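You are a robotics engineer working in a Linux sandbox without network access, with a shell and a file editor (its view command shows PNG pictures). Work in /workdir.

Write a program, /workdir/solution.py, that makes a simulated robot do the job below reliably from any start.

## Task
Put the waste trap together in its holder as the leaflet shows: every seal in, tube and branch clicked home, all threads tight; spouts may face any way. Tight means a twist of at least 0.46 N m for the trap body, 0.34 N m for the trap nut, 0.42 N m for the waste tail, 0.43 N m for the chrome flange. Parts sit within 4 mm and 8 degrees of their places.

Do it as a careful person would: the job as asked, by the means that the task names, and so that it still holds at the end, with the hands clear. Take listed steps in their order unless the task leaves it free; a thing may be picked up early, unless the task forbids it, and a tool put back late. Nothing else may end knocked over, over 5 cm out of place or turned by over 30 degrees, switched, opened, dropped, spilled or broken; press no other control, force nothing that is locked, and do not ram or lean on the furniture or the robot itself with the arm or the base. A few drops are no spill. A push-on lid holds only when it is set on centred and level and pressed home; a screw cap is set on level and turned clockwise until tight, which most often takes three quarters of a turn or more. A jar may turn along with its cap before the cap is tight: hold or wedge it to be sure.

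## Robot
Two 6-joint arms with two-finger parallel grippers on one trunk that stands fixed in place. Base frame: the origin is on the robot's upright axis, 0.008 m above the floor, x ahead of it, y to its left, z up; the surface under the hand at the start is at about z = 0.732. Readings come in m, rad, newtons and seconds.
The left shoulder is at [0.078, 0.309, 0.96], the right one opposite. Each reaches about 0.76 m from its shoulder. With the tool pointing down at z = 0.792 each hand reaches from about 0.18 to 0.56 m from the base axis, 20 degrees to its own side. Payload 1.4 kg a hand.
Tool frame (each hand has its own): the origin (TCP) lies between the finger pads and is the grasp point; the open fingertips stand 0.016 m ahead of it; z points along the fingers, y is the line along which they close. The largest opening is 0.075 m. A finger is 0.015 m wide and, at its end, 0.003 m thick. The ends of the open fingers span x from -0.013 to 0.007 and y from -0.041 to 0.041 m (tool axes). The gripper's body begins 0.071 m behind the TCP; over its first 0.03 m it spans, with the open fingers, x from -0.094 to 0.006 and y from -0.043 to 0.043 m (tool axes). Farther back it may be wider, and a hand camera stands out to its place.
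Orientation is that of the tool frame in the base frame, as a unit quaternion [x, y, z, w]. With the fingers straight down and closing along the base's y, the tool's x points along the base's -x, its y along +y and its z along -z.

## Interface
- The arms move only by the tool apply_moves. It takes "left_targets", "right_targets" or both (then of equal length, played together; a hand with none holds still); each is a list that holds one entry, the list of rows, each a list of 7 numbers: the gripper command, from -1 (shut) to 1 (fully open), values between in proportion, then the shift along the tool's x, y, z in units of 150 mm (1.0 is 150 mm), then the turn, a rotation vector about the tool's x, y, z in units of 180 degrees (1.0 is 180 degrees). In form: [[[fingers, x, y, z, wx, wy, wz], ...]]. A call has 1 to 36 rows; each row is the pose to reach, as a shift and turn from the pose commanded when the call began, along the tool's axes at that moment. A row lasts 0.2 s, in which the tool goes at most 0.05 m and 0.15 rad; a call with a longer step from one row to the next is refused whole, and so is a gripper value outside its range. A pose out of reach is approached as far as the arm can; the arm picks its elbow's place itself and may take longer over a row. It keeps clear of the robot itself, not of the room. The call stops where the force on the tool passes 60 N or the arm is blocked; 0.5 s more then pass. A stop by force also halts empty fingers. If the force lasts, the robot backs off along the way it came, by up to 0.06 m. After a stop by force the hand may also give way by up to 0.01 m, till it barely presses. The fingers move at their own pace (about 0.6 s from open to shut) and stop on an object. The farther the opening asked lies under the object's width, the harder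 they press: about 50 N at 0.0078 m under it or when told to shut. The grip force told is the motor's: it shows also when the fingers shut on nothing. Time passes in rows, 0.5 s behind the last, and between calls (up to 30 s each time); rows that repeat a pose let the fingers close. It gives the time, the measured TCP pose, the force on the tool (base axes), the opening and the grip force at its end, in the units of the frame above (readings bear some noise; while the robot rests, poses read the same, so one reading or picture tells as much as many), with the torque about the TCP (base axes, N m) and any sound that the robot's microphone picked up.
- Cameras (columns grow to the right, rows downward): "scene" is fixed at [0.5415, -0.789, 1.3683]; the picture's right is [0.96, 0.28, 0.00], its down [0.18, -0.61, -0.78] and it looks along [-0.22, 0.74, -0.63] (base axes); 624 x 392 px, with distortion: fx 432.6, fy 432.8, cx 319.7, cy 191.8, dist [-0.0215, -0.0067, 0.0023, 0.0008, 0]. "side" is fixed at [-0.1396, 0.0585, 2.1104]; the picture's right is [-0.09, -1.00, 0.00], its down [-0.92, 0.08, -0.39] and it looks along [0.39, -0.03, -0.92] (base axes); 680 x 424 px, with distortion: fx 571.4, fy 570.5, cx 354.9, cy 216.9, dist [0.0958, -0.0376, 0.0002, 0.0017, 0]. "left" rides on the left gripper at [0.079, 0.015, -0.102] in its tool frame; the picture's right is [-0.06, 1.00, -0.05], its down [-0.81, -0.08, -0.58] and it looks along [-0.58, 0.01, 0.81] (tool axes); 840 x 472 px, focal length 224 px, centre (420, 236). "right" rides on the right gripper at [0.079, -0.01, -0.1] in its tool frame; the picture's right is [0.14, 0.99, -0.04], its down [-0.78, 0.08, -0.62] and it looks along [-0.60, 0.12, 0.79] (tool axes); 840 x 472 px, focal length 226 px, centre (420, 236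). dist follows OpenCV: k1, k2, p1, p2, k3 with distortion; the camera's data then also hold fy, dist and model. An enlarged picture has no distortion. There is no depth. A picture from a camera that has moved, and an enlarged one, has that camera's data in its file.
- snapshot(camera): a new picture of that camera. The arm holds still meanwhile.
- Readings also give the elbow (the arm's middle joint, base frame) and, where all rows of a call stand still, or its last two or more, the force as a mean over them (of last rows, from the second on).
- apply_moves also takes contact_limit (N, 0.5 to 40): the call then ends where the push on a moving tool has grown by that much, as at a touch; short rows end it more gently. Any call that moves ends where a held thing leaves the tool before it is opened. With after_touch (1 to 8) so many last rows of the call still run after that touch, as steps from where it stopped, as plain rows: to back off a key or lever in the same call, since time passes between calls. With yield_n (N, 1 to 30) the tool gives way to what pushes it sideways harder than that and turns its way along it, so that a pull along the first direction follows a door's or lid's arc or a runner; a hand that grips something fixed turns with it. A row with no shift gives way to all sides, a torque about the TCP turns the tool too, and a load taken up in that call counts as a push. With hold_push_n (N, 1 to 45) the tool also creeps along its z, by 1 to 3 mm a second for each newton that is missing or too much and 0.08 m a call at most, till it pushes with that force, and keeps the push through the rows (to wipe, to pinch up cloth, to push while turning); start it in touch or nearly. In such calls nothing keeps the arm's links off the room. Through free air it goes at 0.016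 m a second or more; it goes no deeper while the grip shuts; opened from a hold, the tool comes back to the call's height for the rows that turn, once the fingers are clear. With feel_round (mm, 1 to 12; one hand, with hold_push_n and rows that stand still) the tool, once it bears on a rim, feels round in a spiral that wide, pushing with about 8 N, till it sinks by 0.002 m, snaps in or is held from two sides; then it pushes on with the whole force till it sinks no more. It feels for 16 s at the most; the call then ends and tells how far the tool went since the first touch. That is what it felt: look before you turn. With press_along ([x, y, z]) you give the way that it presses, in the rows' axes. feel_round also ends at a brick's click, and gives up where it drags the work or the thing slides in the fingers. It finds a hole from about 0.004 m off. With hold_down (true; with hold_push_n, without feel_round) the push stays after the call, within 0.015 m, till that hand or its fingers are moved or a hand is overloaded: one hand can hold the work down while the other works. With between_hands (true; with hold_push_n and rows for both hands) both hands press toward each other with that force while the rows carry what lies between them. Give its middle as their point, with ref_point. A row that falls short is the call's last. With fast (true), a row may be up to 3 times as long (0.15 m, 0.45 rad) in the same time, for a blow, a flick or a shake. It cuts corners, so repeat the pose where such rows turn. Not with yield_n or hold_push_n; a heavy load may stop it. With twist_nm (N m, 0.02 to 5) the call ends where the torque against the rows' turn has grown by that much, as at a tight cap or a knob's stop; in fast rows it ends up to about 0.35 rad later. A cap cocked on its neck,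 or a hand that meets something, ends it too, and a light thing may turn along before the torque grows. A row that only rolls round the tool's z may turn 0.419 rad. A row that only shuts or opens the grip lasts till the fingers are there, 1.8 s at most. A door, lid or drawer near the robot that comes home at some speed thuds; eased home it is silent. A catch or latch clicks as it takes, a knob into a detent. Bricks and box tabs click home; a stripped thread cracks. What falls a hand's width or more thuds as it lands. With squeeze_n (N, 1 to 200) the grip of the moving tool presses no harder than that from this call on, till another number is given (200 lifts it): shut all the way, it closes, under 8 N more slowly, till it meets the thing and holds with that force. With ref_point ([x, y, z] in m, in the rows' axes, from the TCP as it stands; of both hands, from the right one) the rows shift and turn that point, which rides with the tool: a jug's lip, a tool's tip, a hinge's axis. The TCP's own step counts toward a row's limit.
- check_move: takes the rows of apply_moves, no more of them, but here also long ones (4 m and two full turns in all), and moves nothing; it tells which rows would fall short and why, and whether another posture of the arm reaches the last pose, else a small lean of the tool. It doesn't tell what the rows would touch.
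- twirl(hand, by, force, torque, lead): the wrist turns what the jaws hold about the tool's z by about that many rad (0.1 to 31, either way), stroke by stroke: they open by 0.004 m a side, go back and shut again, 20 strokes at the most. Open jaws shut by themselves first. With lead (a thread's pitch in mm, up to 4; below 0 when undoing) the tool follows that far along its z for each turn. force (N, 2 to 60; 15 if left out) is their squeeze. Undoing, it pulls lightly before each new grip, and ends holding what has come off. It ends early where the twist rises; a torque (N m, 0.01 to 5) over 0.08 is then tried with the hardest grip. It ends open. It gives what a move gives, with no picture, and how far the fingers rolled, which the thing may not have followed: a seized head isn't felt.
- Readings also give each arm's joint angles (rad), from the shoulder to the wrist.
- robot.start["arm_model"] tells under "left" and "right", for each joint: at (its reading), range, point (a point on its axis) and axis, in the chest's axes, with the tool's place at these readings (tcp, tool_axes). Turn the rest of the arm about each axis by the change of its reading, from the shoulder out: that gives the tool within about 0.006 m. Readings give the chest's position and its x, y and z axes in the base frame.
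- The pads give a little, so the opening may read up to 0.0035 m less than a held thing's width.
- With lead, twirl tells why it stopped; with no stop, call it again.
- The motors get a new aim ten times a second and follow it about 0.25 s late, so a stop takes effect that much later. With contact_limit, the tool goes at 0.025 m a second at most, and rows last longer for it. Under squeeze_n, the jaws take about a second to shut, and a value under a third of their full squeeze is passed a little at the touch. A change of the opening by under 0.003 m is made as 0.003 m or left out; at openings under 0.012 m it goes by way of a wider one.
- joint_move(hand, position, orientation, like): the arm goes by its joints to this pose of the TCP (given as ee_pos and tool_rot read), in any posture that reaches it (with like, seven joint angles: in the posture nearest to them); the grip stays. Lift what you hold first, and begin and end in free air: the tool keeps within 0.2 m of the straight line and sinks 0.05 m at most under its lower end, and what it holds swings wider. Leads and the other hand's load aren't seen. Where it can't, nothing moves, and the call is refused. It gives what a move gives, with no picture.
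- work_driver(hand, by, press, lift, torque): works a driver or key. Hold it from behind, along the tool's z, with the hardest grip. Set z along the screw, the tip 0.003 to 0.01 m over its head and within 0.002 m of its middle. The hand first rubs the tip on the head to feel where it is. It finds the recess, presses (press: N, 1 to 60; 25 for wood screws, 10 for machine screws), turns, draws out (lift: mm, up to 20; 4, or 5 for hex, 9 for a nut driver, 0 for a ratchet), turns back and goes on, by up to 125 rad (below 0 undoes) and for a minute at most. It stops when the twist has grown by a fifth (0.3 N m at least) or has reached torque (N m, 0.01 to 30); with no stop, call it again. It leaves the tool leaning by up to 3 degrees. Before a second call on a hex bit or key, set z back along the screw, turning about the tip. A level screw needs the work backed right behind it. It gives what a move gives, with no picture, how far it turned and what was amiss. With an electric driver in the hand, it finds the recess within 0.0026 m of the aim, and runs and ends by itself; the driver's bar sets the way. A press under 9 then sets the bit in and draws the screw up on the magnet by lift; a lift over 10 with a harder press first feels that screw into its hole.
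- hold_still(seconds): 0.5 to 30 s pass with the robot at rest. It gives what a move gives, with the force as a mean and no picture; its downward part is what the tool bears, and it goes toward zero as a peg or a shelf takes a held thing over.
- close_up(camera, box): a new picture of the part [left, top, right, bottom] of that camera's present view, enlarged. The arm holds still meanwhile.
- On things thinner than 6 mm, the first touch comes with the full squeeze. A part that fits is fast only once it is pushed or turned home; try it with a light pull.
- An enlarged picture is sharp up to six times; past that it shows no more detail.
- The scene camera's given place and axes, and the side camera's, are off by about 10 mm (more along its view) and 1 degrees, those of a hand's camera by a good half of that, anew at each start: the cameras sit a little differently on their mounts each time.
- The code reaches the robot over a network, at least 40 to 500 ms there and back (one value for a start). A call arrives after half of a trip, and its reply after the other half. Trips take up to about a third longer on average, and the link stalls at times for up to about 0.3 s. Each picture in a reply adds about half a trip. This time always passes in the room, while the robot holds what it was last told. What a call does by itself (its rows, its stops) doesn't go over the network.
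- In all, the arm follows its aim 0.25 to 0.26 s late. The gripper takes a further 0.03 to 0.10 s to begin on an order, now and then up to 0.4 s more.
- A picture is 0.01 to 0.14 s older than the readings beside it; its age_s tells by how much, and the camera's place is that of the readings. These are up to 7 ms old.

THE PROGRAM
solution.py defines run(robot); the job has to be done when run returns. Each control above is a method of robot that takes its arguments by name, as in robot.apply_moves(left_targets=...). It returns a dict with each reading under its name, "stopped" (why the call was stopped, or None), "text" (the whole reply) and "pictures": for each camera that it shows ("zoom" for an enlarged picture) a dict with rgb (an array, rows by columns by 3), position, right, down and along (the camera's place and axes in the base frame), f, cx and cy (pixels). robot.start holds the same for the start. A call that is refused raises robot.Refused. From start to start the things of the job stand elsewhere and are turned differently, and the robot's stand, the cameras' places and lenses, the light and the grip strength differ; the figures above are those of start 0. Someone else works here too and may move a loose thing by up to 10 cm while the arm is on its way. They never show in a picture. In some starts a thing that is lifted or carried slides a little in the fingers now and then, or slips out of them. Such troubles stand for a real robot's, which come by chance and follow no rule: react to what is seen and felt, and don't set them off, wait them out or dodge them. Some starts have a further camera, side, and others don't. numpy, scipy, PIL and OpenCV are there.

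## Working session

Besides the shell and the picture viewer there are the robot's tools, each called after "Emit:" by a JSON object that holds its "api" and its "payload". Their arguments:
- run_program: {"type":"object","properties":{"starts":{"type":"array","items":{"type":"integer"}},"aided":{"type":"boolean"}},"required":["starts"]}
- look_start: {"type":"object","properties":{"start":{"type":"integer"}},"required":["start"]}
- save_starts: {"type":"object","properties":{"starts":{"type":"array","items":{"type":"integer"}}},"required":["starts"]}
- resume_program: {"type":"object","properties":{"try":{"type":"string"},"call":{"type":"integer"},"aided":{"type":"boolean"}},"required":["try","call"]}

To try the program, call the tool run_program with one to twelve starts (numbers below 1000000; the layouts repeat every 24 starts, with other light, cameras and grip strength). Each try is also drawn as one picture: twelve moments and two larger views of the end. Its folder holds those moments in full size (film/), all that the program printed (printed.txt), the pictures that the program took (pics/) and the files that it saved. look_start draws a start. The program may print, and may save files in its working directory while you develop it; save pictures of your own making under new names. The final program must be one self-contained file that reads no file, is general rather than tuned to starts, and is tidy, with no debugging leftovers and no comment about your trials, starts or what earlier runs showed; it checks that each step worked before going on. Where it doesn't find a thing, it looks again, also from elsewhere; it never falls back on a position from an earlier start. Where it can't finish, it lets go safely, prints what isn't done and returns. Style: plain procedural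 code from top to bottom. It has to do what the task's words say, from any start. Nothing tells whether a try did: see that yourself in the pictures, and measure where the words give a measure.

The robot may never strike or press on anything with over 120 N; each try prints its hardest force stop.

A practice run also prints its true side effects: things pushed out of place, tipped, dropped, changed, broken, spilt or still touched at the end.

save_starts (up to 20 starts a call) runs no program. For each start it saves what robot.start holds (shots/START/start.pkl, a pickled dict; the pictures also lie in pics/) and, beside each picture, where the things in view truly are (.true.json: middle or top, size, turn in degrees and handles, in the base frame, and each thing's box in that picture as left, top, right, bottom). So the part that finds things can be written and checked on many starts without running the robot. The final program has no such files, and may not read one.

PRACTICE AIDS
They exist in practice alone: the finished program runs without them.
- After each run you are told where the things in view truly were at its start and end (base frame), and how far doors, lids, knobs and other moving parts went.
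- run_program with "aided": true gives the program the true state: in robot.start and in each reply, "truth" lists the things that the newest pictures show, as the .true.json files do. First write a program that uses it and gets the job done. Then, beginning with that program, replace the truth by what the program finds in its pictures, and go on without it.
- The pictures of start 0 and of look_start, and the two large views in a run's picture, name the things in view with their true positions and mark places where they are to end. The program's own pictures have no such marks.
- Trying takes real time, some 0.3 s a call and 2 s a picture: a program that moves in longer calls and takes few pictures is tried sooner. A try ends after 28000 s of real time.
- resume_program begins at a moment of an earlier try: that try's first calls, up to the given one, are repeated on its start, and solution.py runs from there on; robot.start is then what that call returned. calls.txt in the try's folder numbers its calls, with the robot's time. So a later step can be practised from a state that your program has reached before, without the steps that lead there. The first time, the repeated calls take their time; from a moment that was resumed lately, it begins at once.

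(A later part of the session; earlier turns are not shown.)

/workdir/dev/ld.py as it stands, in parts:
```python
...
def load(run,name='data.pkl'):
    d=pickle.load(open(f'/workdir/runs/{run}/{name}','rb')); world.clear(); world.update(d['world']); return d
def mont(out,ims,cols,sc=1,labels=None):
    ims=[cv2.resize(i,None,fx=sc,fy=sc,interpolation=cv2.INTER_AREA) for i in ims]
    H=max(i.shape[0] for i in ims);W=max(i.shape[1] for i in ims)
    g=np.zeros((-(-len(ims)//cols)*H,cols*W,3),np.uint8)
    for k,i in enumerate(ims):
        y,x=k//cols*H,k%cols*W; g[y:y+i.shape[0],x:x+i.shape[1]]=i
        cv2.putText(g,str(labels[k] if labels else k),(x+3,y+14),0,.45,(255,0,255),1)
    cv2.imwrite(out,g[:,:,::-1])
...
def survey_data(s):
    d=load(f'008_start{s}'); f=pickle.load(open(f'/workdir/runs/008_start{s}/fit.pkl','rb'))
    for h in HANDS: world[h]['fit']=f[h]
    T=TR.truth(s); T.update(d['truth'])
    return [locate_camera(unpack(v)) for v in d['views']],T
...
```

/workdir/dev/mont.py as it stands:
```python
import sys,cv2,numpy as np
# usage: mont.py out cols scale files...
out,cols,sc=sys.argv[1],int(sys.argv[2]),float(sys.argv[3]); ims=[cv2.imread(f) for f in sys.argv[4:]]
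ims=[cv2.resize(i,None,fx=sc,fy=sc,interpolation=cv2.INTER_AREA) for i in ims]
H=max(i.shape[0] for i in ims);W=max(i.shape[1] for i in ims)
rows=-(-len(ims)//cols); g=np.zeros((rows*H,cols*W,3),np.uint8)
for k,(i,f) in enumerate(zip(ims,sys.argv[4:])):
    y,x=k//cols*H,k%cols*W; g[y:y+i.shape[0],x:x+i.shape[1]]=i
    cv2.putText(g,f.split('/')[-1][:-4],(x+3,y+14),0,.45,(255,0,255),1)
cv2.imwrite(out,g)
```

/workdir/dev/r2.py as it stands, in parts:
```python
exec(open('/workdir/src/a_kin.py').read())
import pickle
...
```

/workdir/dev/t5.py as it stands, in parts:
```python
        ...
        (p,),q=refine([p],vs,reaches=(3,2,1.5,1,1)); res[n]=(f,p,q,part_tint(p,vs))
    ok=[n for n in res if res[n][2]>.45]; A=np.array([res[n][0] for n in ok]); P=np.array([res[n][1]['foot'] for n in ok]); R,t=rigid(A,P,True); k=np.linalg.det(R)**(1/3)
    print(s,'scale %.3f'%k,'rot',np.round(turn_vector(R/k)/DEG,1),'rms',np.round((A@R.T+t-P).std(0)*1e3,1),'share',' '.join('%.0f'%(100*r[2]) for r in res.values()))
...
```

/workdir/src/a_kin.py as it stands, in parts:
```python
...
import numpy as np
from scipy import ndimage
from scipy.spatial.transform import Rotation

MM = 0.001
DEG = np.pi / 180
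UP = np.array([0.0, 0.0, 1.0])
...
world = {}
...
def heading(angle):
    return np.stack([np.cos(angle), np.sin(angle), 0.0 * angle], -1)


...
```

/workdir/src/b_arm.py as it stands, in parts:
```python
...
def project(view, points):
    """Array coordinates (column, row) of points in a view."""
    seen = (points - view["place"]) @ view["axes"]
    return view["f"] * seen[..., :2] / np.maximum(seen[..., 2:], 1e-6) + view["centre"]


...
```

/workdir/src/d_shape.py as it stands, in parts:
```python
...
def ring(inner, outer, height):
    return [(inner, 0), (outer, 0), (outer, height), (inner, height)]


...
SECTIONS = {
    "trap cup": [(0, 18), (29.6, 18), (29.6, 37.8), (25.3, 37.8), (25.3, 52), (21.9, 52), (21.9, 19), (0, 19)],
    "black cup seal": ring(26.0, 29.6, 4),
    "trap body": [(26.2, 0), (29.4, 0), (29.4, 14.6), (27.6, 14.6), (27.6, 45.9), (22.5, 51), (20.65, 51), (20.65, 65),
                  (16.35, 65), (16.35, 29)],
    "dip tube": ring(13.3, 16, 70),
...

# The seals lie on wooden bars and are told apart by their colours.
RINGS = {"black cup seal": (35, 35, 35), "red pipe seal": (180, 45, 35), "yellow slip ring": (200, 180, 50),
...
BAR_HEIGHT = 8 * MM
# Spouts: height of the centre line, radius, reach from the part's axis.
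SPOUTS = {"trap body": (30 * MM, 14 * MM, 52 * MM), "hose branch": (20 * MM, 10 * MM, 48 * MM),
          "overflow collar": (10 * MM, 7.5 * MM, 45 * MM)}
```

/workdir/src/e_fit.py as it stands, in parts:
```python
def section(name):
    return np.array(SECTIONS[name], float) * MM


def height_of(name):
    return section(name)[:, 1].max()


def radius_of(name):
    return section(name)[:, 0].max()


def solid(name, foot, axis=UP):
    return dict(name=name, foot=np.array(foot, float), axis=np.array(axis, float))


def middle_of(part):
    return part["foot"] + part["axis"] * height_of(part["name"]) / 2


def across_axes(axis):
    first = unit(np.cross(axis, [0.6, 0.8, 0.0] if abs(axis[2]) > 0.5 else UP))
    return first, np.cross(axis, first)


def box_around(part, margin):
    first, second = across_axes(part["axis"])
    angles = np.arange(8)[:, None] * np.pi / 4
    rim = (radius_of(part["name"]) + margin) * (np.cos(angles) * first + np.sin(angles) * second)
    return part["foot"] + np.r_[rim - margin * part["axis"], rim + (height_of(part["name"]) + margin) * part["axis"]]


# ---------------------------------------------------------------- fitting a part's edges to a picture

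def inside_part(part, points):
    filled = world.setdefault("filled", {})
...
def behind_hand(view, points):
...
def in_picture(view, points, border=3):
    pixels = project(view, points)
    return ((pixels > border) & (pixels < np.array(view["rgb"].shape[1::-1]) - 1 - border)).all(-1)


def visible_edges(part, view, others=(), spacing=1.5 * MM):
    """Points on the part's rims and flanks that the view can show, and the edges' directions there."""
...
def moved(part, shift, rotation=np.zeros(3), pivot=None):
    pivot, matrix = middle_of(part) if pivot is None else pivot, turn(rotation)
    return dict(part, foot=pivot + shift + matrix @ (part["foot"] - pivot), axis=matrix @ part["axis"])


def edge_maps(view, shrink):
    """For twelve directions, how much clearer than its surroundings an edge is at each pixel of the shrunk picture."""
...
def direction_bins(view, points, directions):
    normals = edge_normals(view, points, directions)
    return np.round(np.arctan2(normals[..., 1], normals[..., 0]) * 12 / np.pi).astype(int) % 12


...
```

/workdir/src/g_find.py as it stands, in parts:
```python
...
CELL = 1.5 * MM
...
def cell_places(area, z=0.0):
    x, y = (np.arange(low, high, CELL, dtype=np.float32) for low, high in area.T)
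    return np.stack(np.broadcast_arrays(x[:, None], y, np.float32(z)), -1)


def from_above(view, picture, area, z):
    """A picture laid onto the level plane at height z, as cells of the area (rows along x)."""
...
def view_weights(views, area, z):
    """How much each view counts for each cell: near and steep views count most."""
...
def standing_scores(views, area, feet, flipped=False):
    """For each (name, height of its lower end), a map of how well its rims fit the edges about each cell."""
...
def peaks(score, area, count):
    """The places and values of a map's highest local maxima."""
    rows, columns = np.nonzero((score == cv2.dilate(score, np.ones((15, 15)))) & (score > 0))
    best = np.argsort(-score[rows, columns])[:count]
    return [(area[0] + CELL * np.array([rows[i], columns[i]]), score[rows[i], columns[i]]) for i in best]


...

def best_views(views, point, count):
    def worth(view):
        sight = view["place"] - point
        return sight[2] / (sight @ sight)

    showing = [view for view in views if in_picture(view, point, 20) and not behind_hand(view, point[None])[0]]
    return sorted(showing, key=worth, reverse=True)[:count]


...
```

```bash
cd /workdir; sed -i 's/res\[n\]\[2\]>.45/res[n][2]>.25/' dev/t5.py; export OMP_NUM_THREADS=1; (python3 dev/t5.py 4 7 8 & python3 dev/t5.py 9 10 11 ; wait); cat > dev/t6.py <<'EOF'
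exec(open('/workdir/dev/ld.py').read())
R=[pickle.load(open(f'runs/008_start{s}/ref.pkl','rb'))[1] for s in range(12)]
for n in SECTIONS:
    X=np.array([r[n][3] for r in R if n in r]); print(n,np.round(np.median(X,0),2),np.round(X.min(0),2),np.round(X.max(0),2))
ims=[]
for s in (7,5,9):
    views,T=survey_data(s)
    for n in ('basin stopper','overflow collar','hose branch'):
        p=R[s][n][1]
        for v in (best_views(views,middle_of(p),5)*3)[:5]:
            c=project(v,middle_of(p)); im=cv2.getRectSubPix(v['rgb'],(80,80),tuple(map(float,c))); im=cv2.resize(im,None,fx=1.3,fy=1.3,interpolation=cv2.INTER_CUBIC); ims.append(im)
mont('dev/a.png',ims,15)
EOF
python3 dev/t6.py
```

```text
4 scale 1.001 rot [ 0.2  0.8 -2.9] rms [1.  0.5 1.4] share 32 33 19 0 36 48 43 52 39 43 19 37 31 19
7 scale 0.998 rot [-0.   0.9  0.9] rms [1.1 1.3 1.4] share 38 29 0 37 38 28 25 39 45 41 45 34 32
8 scale 1.001 rot [ 0.1  0.6 -0.6] rms [0.7 0.5 0.8] share 40 40 46 0 39 44 43 34 44 58 20 51 37 37
9 scale 1.003 rot [ 0.   0.7 -1.2] rms [0.9 0.4 0.6] share 30 35 29 0 44 40 44 34 50 55 49 52 37 15
10 scale 0.998 rot [-0.   0.7 -1.1] rms [0.8 0.8 1.3] share 39 43 0 39 50 48 46 50 56 51 38 40 40
11 scale 1.003 rot [0.  0.6 0.8] rms [0.6 0.5 0.9] share 28 49 41 0 41 58 41 50 58 35 50 51 40 29
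trap cup [-0.01 -0.04  5.35] [-0.09 -0.16  5.01] [0.07 0.   5.52]
black cup seal [-0.09 -0.22  3.97] [-0.59 -0.47  3.56] [ 0.   -0.04  4.44]
trap body [ 0.01 -0.03  5.4 ] [-0.07 -0.14  5.18] [0.07 0.01 5.51]
dip tube [0. 0. 0.] [0. 0. 0.] [0. 0. 0.]
red pipe seal [ 0.87 -0.44  4.39] [ 0.6  -0.8   4.09] [1.17 0.15 4.66]
yellow slip ring [ 0.08 -0.63  5.43] [ 0.   -1.09  5.2 ] [ 0.16 -0.32  5.56]
trap nut [-0.   -0.03  5.5 ] [-0.07 -0.15  5.04] [0.07 0.01 5.58]
hose branch [-0.01 -0.03  5.39] [-0.09 -0.1   5.09] [0.06 0.01 5.51]
blue washer [-0.59  0.46  4.84] [-0.9   0.28  4.6 ] [-0.41  0.64  5.1 ]
waste tail [-0.01 -0.06  5.25] [-0.09 -0.17  4.84] [0.08 0.   5.45]
overflow collar [-0.03  0.02  4.97] [-0.1  -0.09  4.8 ] [0.11 0.07 5.18]
orange sink seal [ 0.43 -0.68  5.08] [ 0.33 -1.97  4.72] [ 0.57 -0.12  5.24]
chrome flange [ 0.01 -0.09  5.25] [-0.07 -0.27  4.36] [ 0.1  -0.04  5.47]
basin stopper [ 0.01 -0.09  3.99] [-0.15 -0.19  3.4 ] [0.12 0.02 4.51]
```

View /workdir/dev/a.png

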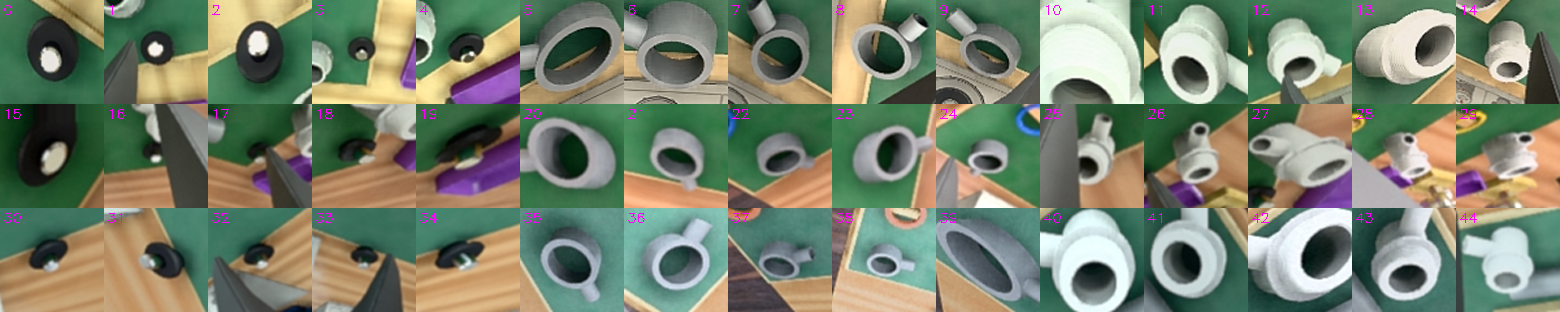

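```bash
cd /workdir; python3 - <<'EOF'
s=open('src/d_shape.py').read()
i=s.index('# The seals lie on')
s=s[:i]+'''# Spouts: height of the centre line, radius, reach from the part's axis.
SPOUTS = {"trap body": (30 * MM, 14 * MM, 52 * MM), "hose branch": (20 * MM, 10 * MM, 48 * MM),
          "overflow collar": (10 * MM, 7.5 * MM, 45 * MM)}
# The thin rings are laid out on wooden bars.
RINGS = ("black cup seal", "red pipe seal", "yellow slip ring", "blue washer", "orange sink seal")
BAR_HEIGHT = 8 * MM
# Tints (see tint) and their spreads; the parts not listed are white.
WHITE = (0, -0.03, 5.3), (0.15, 0.18, 0.55)
GREY = (0, 0, 4.9), (0.15, 0.18, 0.42)
BLACK = (0, -0.05, 3.8), (0.3, 0.3, 0.55)
TINTS = {"black cup seal": BLACK, "basin stopper": BLACK, "dip tube": GREY, "overflow collar": GREY,
         "chrome flange": ((0, -0.05, 5.1), (0.22, 0.28, 0.9)), "red pipe seal": ((1.0, -0.3, 4.3), (0.33, 0.6, 0.6)),
         "orange sink seal": ((0.5, -0.9, 5.05), (0.17, 0.7, 0.5)), "yellow slip ring": ((0.06, -0.8, 5.35), (0.13, 0.45, 0.5)),
         "blue washer": ((-0.65, 0.5, 4.8), (0.4, 0.25, 0.6))}
'''
open('src/d_shape.py','w').write(s)
s=open('src/g_find.py').read()
i=s.index('def best_views')
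s=s[:i]+'''def best_views(views, part, count):
    """The views that show a part from nearest by and most steeply."""
    def worth(view):
        sight, box = view["place"] - middle_of(part), box_around(part, 0)
        return np.mean(in_picture(view, box) & ~behind_hand(view, box)) ** 3 * sight[2] / (sight @ sight)

    return [view for view in sorted(views, key=worth, reverse=True)[:count] if worth(view) > 0.1]


def sample(view, picture, points, *more):
    pixels = np.clip(np.round(project(view, points)), 0, np.array(view["rgb"].shape[1::-1]) - 1).astype(int)
    return picture[(pixels[..., 1], pixels[..., 0], *more)]


def tint(colours):
    """Red against green, blue against green, and brightness, all as logarithms."""
    red, green, blue = np.moveaxis(np.log(np.float32(colours) + 10), -1, 0)
    return np.stack([red - green, blue - green, green], -1)


def colour_match(name, views, points):
    """From 0 to 1, how much the points look like the part in the views."""
    mean, spread = TINTS.get(name, WHITE)
    return np.mean([np.exp(-0.5 * (((tint(sample(view, view["rgb"], points)) - mean) / spread) ** 2).sum(-1))
                    for view in views], axis=0)


def points_within(part):
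    points = middle_of(part) + np.random.default_rng(0).uniform(-0.035, 0.035, (30000, 3))
    return points[inside_part(part, points)][:120]


def edge_match(part, views, shifts):
    """For each shift of a part, how well its edges cover those in the views."""
    total = np.zeros(len(shifts))
    for view in views:
        if "maps" not in view:
            view["maps"] = np.stack([np.int8(127 * one) for one in edge_maps(view, 1.0)], -1)
        points, directions = visible_edges(part, view, spacing=3 * MM)
        if len(points):
            total += sample(view, view["maps"], points + shifts[:, None], direction_bins(view, points, directions)).mean(1) / 127
    return total / len(views)


def judge(part, views, reach=3 * MM):
    """Shift a guess on the board to where it fits best, and score it by edges and colour."""
    views = best_views(views, part, 6)
    if not views:
        return dict(part, score=0.0)
    steps = np.arange(-reach, reach + 1e-6, CELL)
    shifts = np.stack(np.meshgrid(steps, steps, [-2 * MM, 0, 2 * MM]), -1).reshape(-1, 3)
    edges = edge_match(part, views, shifts)
    part = moved(part, shifts[edges.argmax()])
    return dict(part, edges=edges.max(), colour=colour_match(part["name"], views, points_within(part)).mean())
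'''
open('src/g_find.py','w').write(s)
EOF
cat > dev/t7.py <<'EOF'
exec(open('/workdir/dev/ld.py').read())
for s in map(int,sys.argv[1:]):
    views,T=survey_data(s); B,ref=pickle.load(open(f'runs/008_start{s}/ref.pkl','rb')); z=B['centre'][2]; t=time.time()
    names=[n for n in SECTIONS if n!='dip tube' and n in T]; out=[]
    for n,sc in zip(names,standing_scores(views,B['area'],[(n,z+BAR_HEIGHT*(n in RINGS)) for n in names])):
        c=[]
        for p,v in peaks(sc,B['area'],40):
            g=solid(n,[*p,z+BAR_HEIGHT*(n in RINGS)]); vs=best_views(views,g,6)
            if vs: c.append((v*colour_match(n,vs,points_within(g)).mean(),v,g))
        for k,(_,v,g) in enumerate(sorted(c,key=lambda x:-x[0])[:7]):
            j=judge(g,views); d={m:np.linalg.norm((j['foot']-ref[m][1]['foot'])[:2]) for m in ref}; m=min(d,key=d.get)
            out.append((s,n,k,v,j['edges'],j['colour'],m if d[m]<.03 else None,d[m]))
    pickle.dump(out,open(f'runs/008_start{s}/cand.pkl','wb')); print(s,'%.0f'%(time.time()-t),end='; ')
EOF
export OMP_NUM_THREADS=1; (python3 dev/t7.py 0 1 2 3 4 5 & python3 dev/t7.py 6 7 8 9 10 11 ; wait); cat > dev/t8.py <<'EOF'
import pickle,numpy as np
C=sum([pickle.load(open(f'runs/008_start{s}/cand.pkl','rb')) for s in range(12)],[])
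for n in dict.fromkeys(c[1] for c in C):
    o=''
    for s in range(12):
        c=[x for x in C if x[0]==s and x[1]==n]
        if not c: continue
        f=lambda x:(x[3]+3*x[4])*x[5]
        g=[x for x in c if x[6]==n and x[7]<.012]; b=max([x for x in c if x[6]!=n],key=f)
        o+=' %s/%.0f%s'%('%.0f'%(100*max(map(f,g))) if g else 'X',100*f(b),(b[6] or '-').split()[-1][:2])
    print(n.ljust(17),o)
EOF
echo; python3 dev/t8.py
```

```text
6 8; 7 8; 8 8; 9 9; 10 8; 11 8; 0 9; 1 8; 2 9; 3 9; 4 9; 5 8; 
trap cup           81/53bo 75/53bo 59/55bo 82/43bo 85/32br 104/53bo 85/44bo 79/63bo 79/50bo 88/53bo
black cup seal     50/8- 49/9ta 14/20ta 44/10nu 11/20ta 13/12nu 43/5ta 27/9ta 59/15ta 39/10- 22/7nu 60/9-
trap body          73/54cu 86/41cu 68/35cu 72/37cu 51/38cu 83/47cu 72/50cu 70/33- 89/47cu 70/39cu 89/44- 80/49cu
red pipe seal      101/7se 75/5se 71/4se 73/18se 57/4se 75/9se 85/5se 48/3se 97/22se 49/7se 55/4se 84/8se
yellow slip ring   131/12- 102/19- 133/18nu 129/19- 113/15- 98/15nu 86/17- 92/23- 85/12- 82/18- 102/17- 78/14co
trap nut           116/66ta 90/71co 98/41fl 118/62co 83/59ta 127/68co 128/65ta 90/51ta 119/53ta 127/43co 103/63ta 114/39co
hose branch        89/48cu 102/42bo 76/53bo 95/43cu 73/43cu 65/55bo 102/40bo 57/55bo 98/52bo 87/38bo 91/42bo 85/38cu
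blue washer        97/4co 82/2- 109/2co 116/3co 67/6co 105/4co 68/3co 52/2co 96/2co 97/8co 92/1co 109/3co
waste tail         109/56nu 90/46co 64/41nu 93/58nu 87/46nu 86/68nu 96/51nu 69/46nu 92/54nu 99/67nu 97/60nu 80/31cu
overflow collar    87/52nu 71/40ta 40/39ta 70/57nu 49/61nu 87/74nu 46/47nu 45/39nu 28/64nu 59/48nu 68/49nu 55/59nu
orange sink seal   120/4se 126/6se 60/4se 104/3se 87/2se 104/4- 74/7se 69/4se 82/8co 46/3- 86/5se 68/7-
chrome flange      96/58- 98/52nu 104/46ta 106/75nu 55/54ta 146/81nu 117/66nu 72/45bo 95/61nu 66/58nu 85/54nu 135/52nu
basin stopper      43/23co 37/11- 22/29co 41/28co 20/18co 23/34co 52/24co 50/19co 40/20- 18/23co 26/18co 54/25-
```

```bash
cd /workdir; python3 - <<'EOF'
s=open('src/d_shape.py').read()
s=s.replace("BLACK = (0, -0.05, 3.8), (0.3, 0.3, 0.55)","BLACK = (-0.1, -0.08, 3.7), (0.36, 0.3, 0.55)")
s+='''BOARD_HALF = np.array([0.1725, 0.38])
'''
open('src/d_shape.py','w').write(s)
s=open('src/a_kin.py').read()
s=s.replace("from scipy import ndimage\n","from scipy import ndimage\nfrom scipy.optimize import linear_sum_assignment\n")
open('src/a_kin.py','w').write(s)
s=open('src/e_fit.py').read()
s=s.replace('''    return dict(part, foot=pivot + shift + matrix @ (part["foot"] - pivot), axis=matrix @ part["axis"])''','''    return dict(part, foot=pivot + shift + matrix @ (part["foot"] - pivot), axis=matrix @ part["axis"], spout=matrix @ part["spout"])''')
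s=s.replace('''axis=np.array(axis, float))''','''axis=np.array(axis, float), spout=np.zeros(3))''')
open('src/e_fit.py','w').write(s)
s=open('src/g_find.py').read()
i=s.index('def judge')
s=s[:i]+'''def judge(part, views, step=CELL):
    """Shift a guess to where it fits best, and score it by its rims, its other edges and its colour."""
    steps = step * np.arange(-3, 4)
    shifts = np.stack(np.meshgrid(steps, steps, [-2 * MM, 0, 2 * MM]), -1).reshape(-1, 3)
    edges = edge_match(part, views, shifts)
    part = moved(part, shifts[edges.argmax()])
    colour = colour_match(part["name"], views, points_within(part)).mean()
    return dict(part, score=(part.get("rims", 3 * edges.max()) + 3 * edges.max()) * colour)


def board_height():
    return world["board"]["centre"][2]


def beyond_board(points):
    """How far points lie outside the board's outline; negative inside."""
    offset = (points - world["board"]["centre"]) @ world["board"]["axes"]
    return (np.abs(offset[..., :2]) - BOARD_HALF).max(-1)


def standing_guesses(feet, views, area, flipped=False):
    guesses = []
    for (name, z), scores in zip(feet, standing_scores(views, area, feet, flipped)):
        ranked = []
        for place, rims in peaks(scores, area, 40):
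            guess = dict(solid(name, [*place, z + flipped * height_of(name)], -UP if flipped else UP), rims=rims)
            near = best_views(views, guess, 6)
            if near and beyond_board(guess["foot"]) < 0.04:
                ranked.append((rims * colour_match(name, near, points_within(guess)).mean(), guess, near))
        guesses += [judge(guess, near) for _, guess, near in sorted(ranked, key=lambda entry: -entry[0])[:6]]
    return guesses


def lying_guesses(name, views, area, known):
    """Guesses for a part that lies on its side, where its colour shows and no known part is."""
    cells = cell_places(area, board_height() + radius_of(name))
    match = sum(weight * colour_match(name, [view], cells) for view, weight in zip(views, view_weights(views, area, cells[0, 0, 2])))
    match *= beyond_board(cells) < 0.03
    for shape in (shape for part in known for shape in cylinders_of(part)):
        match *= cylinder_distance(cells, *shape) > 3 * MM
    guesses = []
    for place, _ in peaks(cv2.GaussianBlur(np.float32(match), (0, 0), 8), area, 5):
        middle = np.r_[place, cells[0, 0, 2]]
        angles = np.arange(0, 180 if name == "dip tube" else 360, 12) * DEG
        tries = [solid(name, middle - axis * height_of(name) / 2, axis) for axis in heading(angles)]
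        near = best_views(views, tries[0], 5)
        if near:
            best = max((judge(guess, near, 2 * CELL) for guess in tries), key=lambda guess: guess["score"])
            tries = [moved(best, along * best["axis"], UP * angle * DEG) for angle in (-8, -4, 0, 4, 8) for along in (-0.008, 0, 0.008)]
            guesses.append(max((judge(guess, near) for guess in tries), key=lambda guess: guess["score"]))
    return guesses


def share_out(guesses, known):
    """Choose among the guesses so that each part has its own place and the scores add up highest."""
    def same_place(one, other):
        return np.linalg.norm((middle_of(one) - middle_of(other))[:2]) < 0.033

    sites, names = [], sorted({guess["name"] for guess in guesses})
    for guess in sorted(guesses, key=lambda guess: -guess["score"]):
        if not any(same_place(guess, part) for part in known):
            site = next((site for site in sites if same_place(guess, next(iter(site.values())))), None)
            if site is None:
                sites.append(site := {})
            site.setdefault(guess["name"], guess)
    scores = np.reshape([site[name]["score"] if name in site else 0 for site in sites for name in names], (len(sites), len(names)))
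    return [sites[i][names[j]] for i, j in zip(*linear_sum_assignment(-scores)) if scores[i, j] > 0.08]


def with_fittings(part, views):
    """Add the direction of a part's spout, or of the bar under a ring."""
    name, views, (first, second) = part["name"], best_views(views, part, 6), across_axes(part["axis"])
    angles = np.arange(0, 360, 5)[:, None] * DEG
    ways = np.cos(angles) * first + np.sin(angles) * second
    sides = np.cross(part["axis"], ways)
    if name in SPOUTS and views:
        height, radius, reach = SPOUTS[name]
        points = [part["foot"] + (height + up * radius) * part["axis"] + far * ways + aside * radius * sides
                  for far in np.linspace(0.032, reach - 0.002, 5) for aside, up in ((0, 0), (-0.7, 0), (0.7, 0), (0, 0.7), (0, -0.7))]
        match = np.sort([colour_match(name, [view], np.array(points)) for view in views], axis=0)[:4].mean((0, 1))
        return dict(part, spout=ways[ndimage.gaussian_filter1d(match, 1, mode="wrap").argmax()])
    if name in RINGS and views:
        points = np.array([part["foot"] + far * (section(name)[0, 0] - 0.003) * ways + aside * sides
                           for far in (-1, -0.8, -0.6, 0.6, 0.8, 1) for aside in (-0.003, 0, 0.003)])
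        wood = np.mean([tint(sample(view, view["rgb"], points)) @ [1, 0, 1] for view in views], axis=(0, 1))
        return dict(part, bar=ways[ndimage.gaussian_filter1d(wood, 1.5, mode="wrap").argmax()])
    return part


def find_parts(views):
    area = world["board"]["area"]
    feet = [(name, board_height() + BAR_HEIGHT * (name in RINGS)) for name in SECTIONS if name != "dip tube"]
    parts = [with_fittings(part, views) for part in share_out(standing_guesses(feet, views, area), [])]
    parts += share_out(lying_guesses("dip tube", views, area, parts), parts)
    world["parts"] = {part["name"]: part for part in parts}
'''
s=s.replace('''def points_within(part):
    points = middle_of(part) + np.random.default_rng(0).uniform(-0.035, 0.035, (30000, 3))
    return points[inside_part(part, points)][:120]
''','''def points_within(part):
    cache = world.setdefault("within", {})
    if part["name"] not in cache:
        points = np.random.default_rng(0).uniform([-0.03, -0.03, 0], [0.03, 0.03, 0.07], (30000, 3))
        cache[part["name"]] = points[inside_part(solid(part["name"], np.zeros(3)), points)][:120]
    return part["foot"] + cache[part["name"]] @ [*across_axes(part["axis"]), part["axis"]]
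''')
open('src/g_find.py','w').write(s)
s=open('src/e_fit.py').read()
s=s.replace('''

# ---------------------------------------------------------------- fitting a part''','''

def cylinders_of(part):
    """Cylinders (foot, axis, radius, length) that enclose a part and its spout."""
    shapes = [(part["foot"], part["axis"], radius_of(part["name"]), height_of(part["name"]))]
    if part["spout"].any():
        height, radius, reach = SPOUTS[part["name"]]
        shapes.append((part["foot"] + height * part["axis"] + 0.02 * part["spout"], part["spout"], radius, reach - 0.02))
    return shapes


def cylinder_distance(points, foot, axis, radius, length):
    offset = points - foot
    along = offset @ axis
    out = np.sqrt(np.maximum(np.einsum("...i,...i", offset, offset) - along ** 2, 0)) - radius
    beyond = np.abs(along - length / 2) - length / 2
    return np.hypot(np.maximum(out, 0), np.maximum(beyond, 0)) + np.minimum(np.maximum(out, beyond), 0)


# ---------------------------------------------------------------- fitting a part''')
open('src/e_fit.py','w').write(s)
EOF
cat >> dev/ld.py <<'EOF'
def top_map(views,parts,area=None):
    area=world['board']['area'] if area is None else area; z=board_height()+.014
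    w=view_weights(views,area,z)**2; w/=w.sum(0)+1e-6; im=np.uint8(sum(a[...,None]*from_above(v,v['rgb'],area,z) for v,a in zip(views,w)))
    u=lambda p:tuple(int(x) for x in np.round((p[:2]-area[0])/CELL)[::-1])
    for p in parts:
        if abs(p['axis'][2])>.7: cv2.circle(im,u(p['foot']),int(radius_of(p['name'])/CELL)+2,(255,0,255),1)
        else: cv2.line(im,u(p['foot']),u(p['foot']+p['axis']*height_of(p['name'])),(255,0,0),2)
        if p['spout'].any(): cv2.line(im,u(p['foot']),u(p['foot']+.05*p['spout']),(255,0,0),2)
        if 'bar' in p: cv2.line(im,u(p['foot']-.035*p['bar']),u(p['foot']+.035*p['bar']),(255,0,0),1)
        cv2.putText(im,p['name'].split()[0 if p['name'] in RINGS else -1][:4]+'%.0f'%(100*p.get('score',0)),u(middle_of(p)+[.045,-.035,0]),0,.5,(255,255,0),1)
    return im
EOF
cat > dev/t7.py <<'EOF'
exec(open('/workdir/dev/ld.py').read())
for s in map(int,sys.argv[1:]):
    views,T=survey_data(s); B,ref=pickle.load(open(f'runs/008_start{s}/ref.pkl','rb')); world['board']=B; t=time.time()
    find_parts(views); P=world['parts']; o=''
    for n in ref:
        if n not in P: o+=' MISSING '+n; continue
        d=np.linalg.norm((middle_of(P[n])-ref[n][1]['foot'])[:2])
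        if d>.005: o+=' %s off %.0f'%(n,d*1e3)
        if n in SPOUTS: o+=' sp%+.0f'%((np.arctan2(*P[n]['spout'][1::-1])/DEG-T[n]['yaw']+180)%360-180)
        if n in RINGS: o+=' b%+.0f'%((np.arctan2(*P[n]['bar'][1::-1])/DEG-T[n]['yaw']+90)%180-90)
    print(s,'%.0fs'%(time.time()-t),o); cv2.imwrite(f'/tmp/m{s}.png',top_map(views,P.values())[:,:,::-1])
    pickle.dump({k:v for k,v in world.items()},open(f'runs/008_start{s}/world.pkl','wb'))
EOF
export OMP_NUM_THREADS=1; (python3 dev/t7.py 0 1 2 3 4 5 & python3 dev/t7.py 6 7 8 9 10 11 ; wait); python3 dev/mont.py dev/a.png 3 0.85 /tmp/m{0,1,2,3,4,5,6,7,8,9,10,11}.png
```

```text
6 10s  b+2 sp+3 b+10 b-11 sp+4 b-26 sp+3 b-20
7 9s  b-21 sp+1 b+16 b+5 sp-3 b-6 overflow collar off 6 sp+2 b-27
8 10s  b+19 sp+3 b-1 b+17 sp-2 b-4 overflow collar off 6 sp-5 b-22
9 10s  b-3 sp+1 b+21 b+34 sp+0 b+6 sp-4 b+11
10 9s  b-10 sp-6 b+3 b-11 sp-122 b-20 sp-1 b-19
11 10s  b+16 sp+2 b-21 b-26 sp+11 b-6 sp+4 b+0
0 10s  b-7 sp-5 b+4 b-14 sp+2 b-13 sp-1 b+11
1 10s  b-9 sp+3 dip tube off 5 b-7 b+14 sp+3 b-15 sp+125 b+17
2 10s  b-9 sp+5 b+6 b-1 sp+4 b-12 sp+0 b-12
3 10s  b-11 sp+1 b+7 b+20 sp-9 b+24 sp-3 b+18
4 10s  b+4 sp-10 b-17 b+31 sp-2 b-18 sp+1 b-13
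5 9s  b-1 sp-9 b+2 b+2 sp+5 b+4 sp+2 b-6 basin stopper off 5
```

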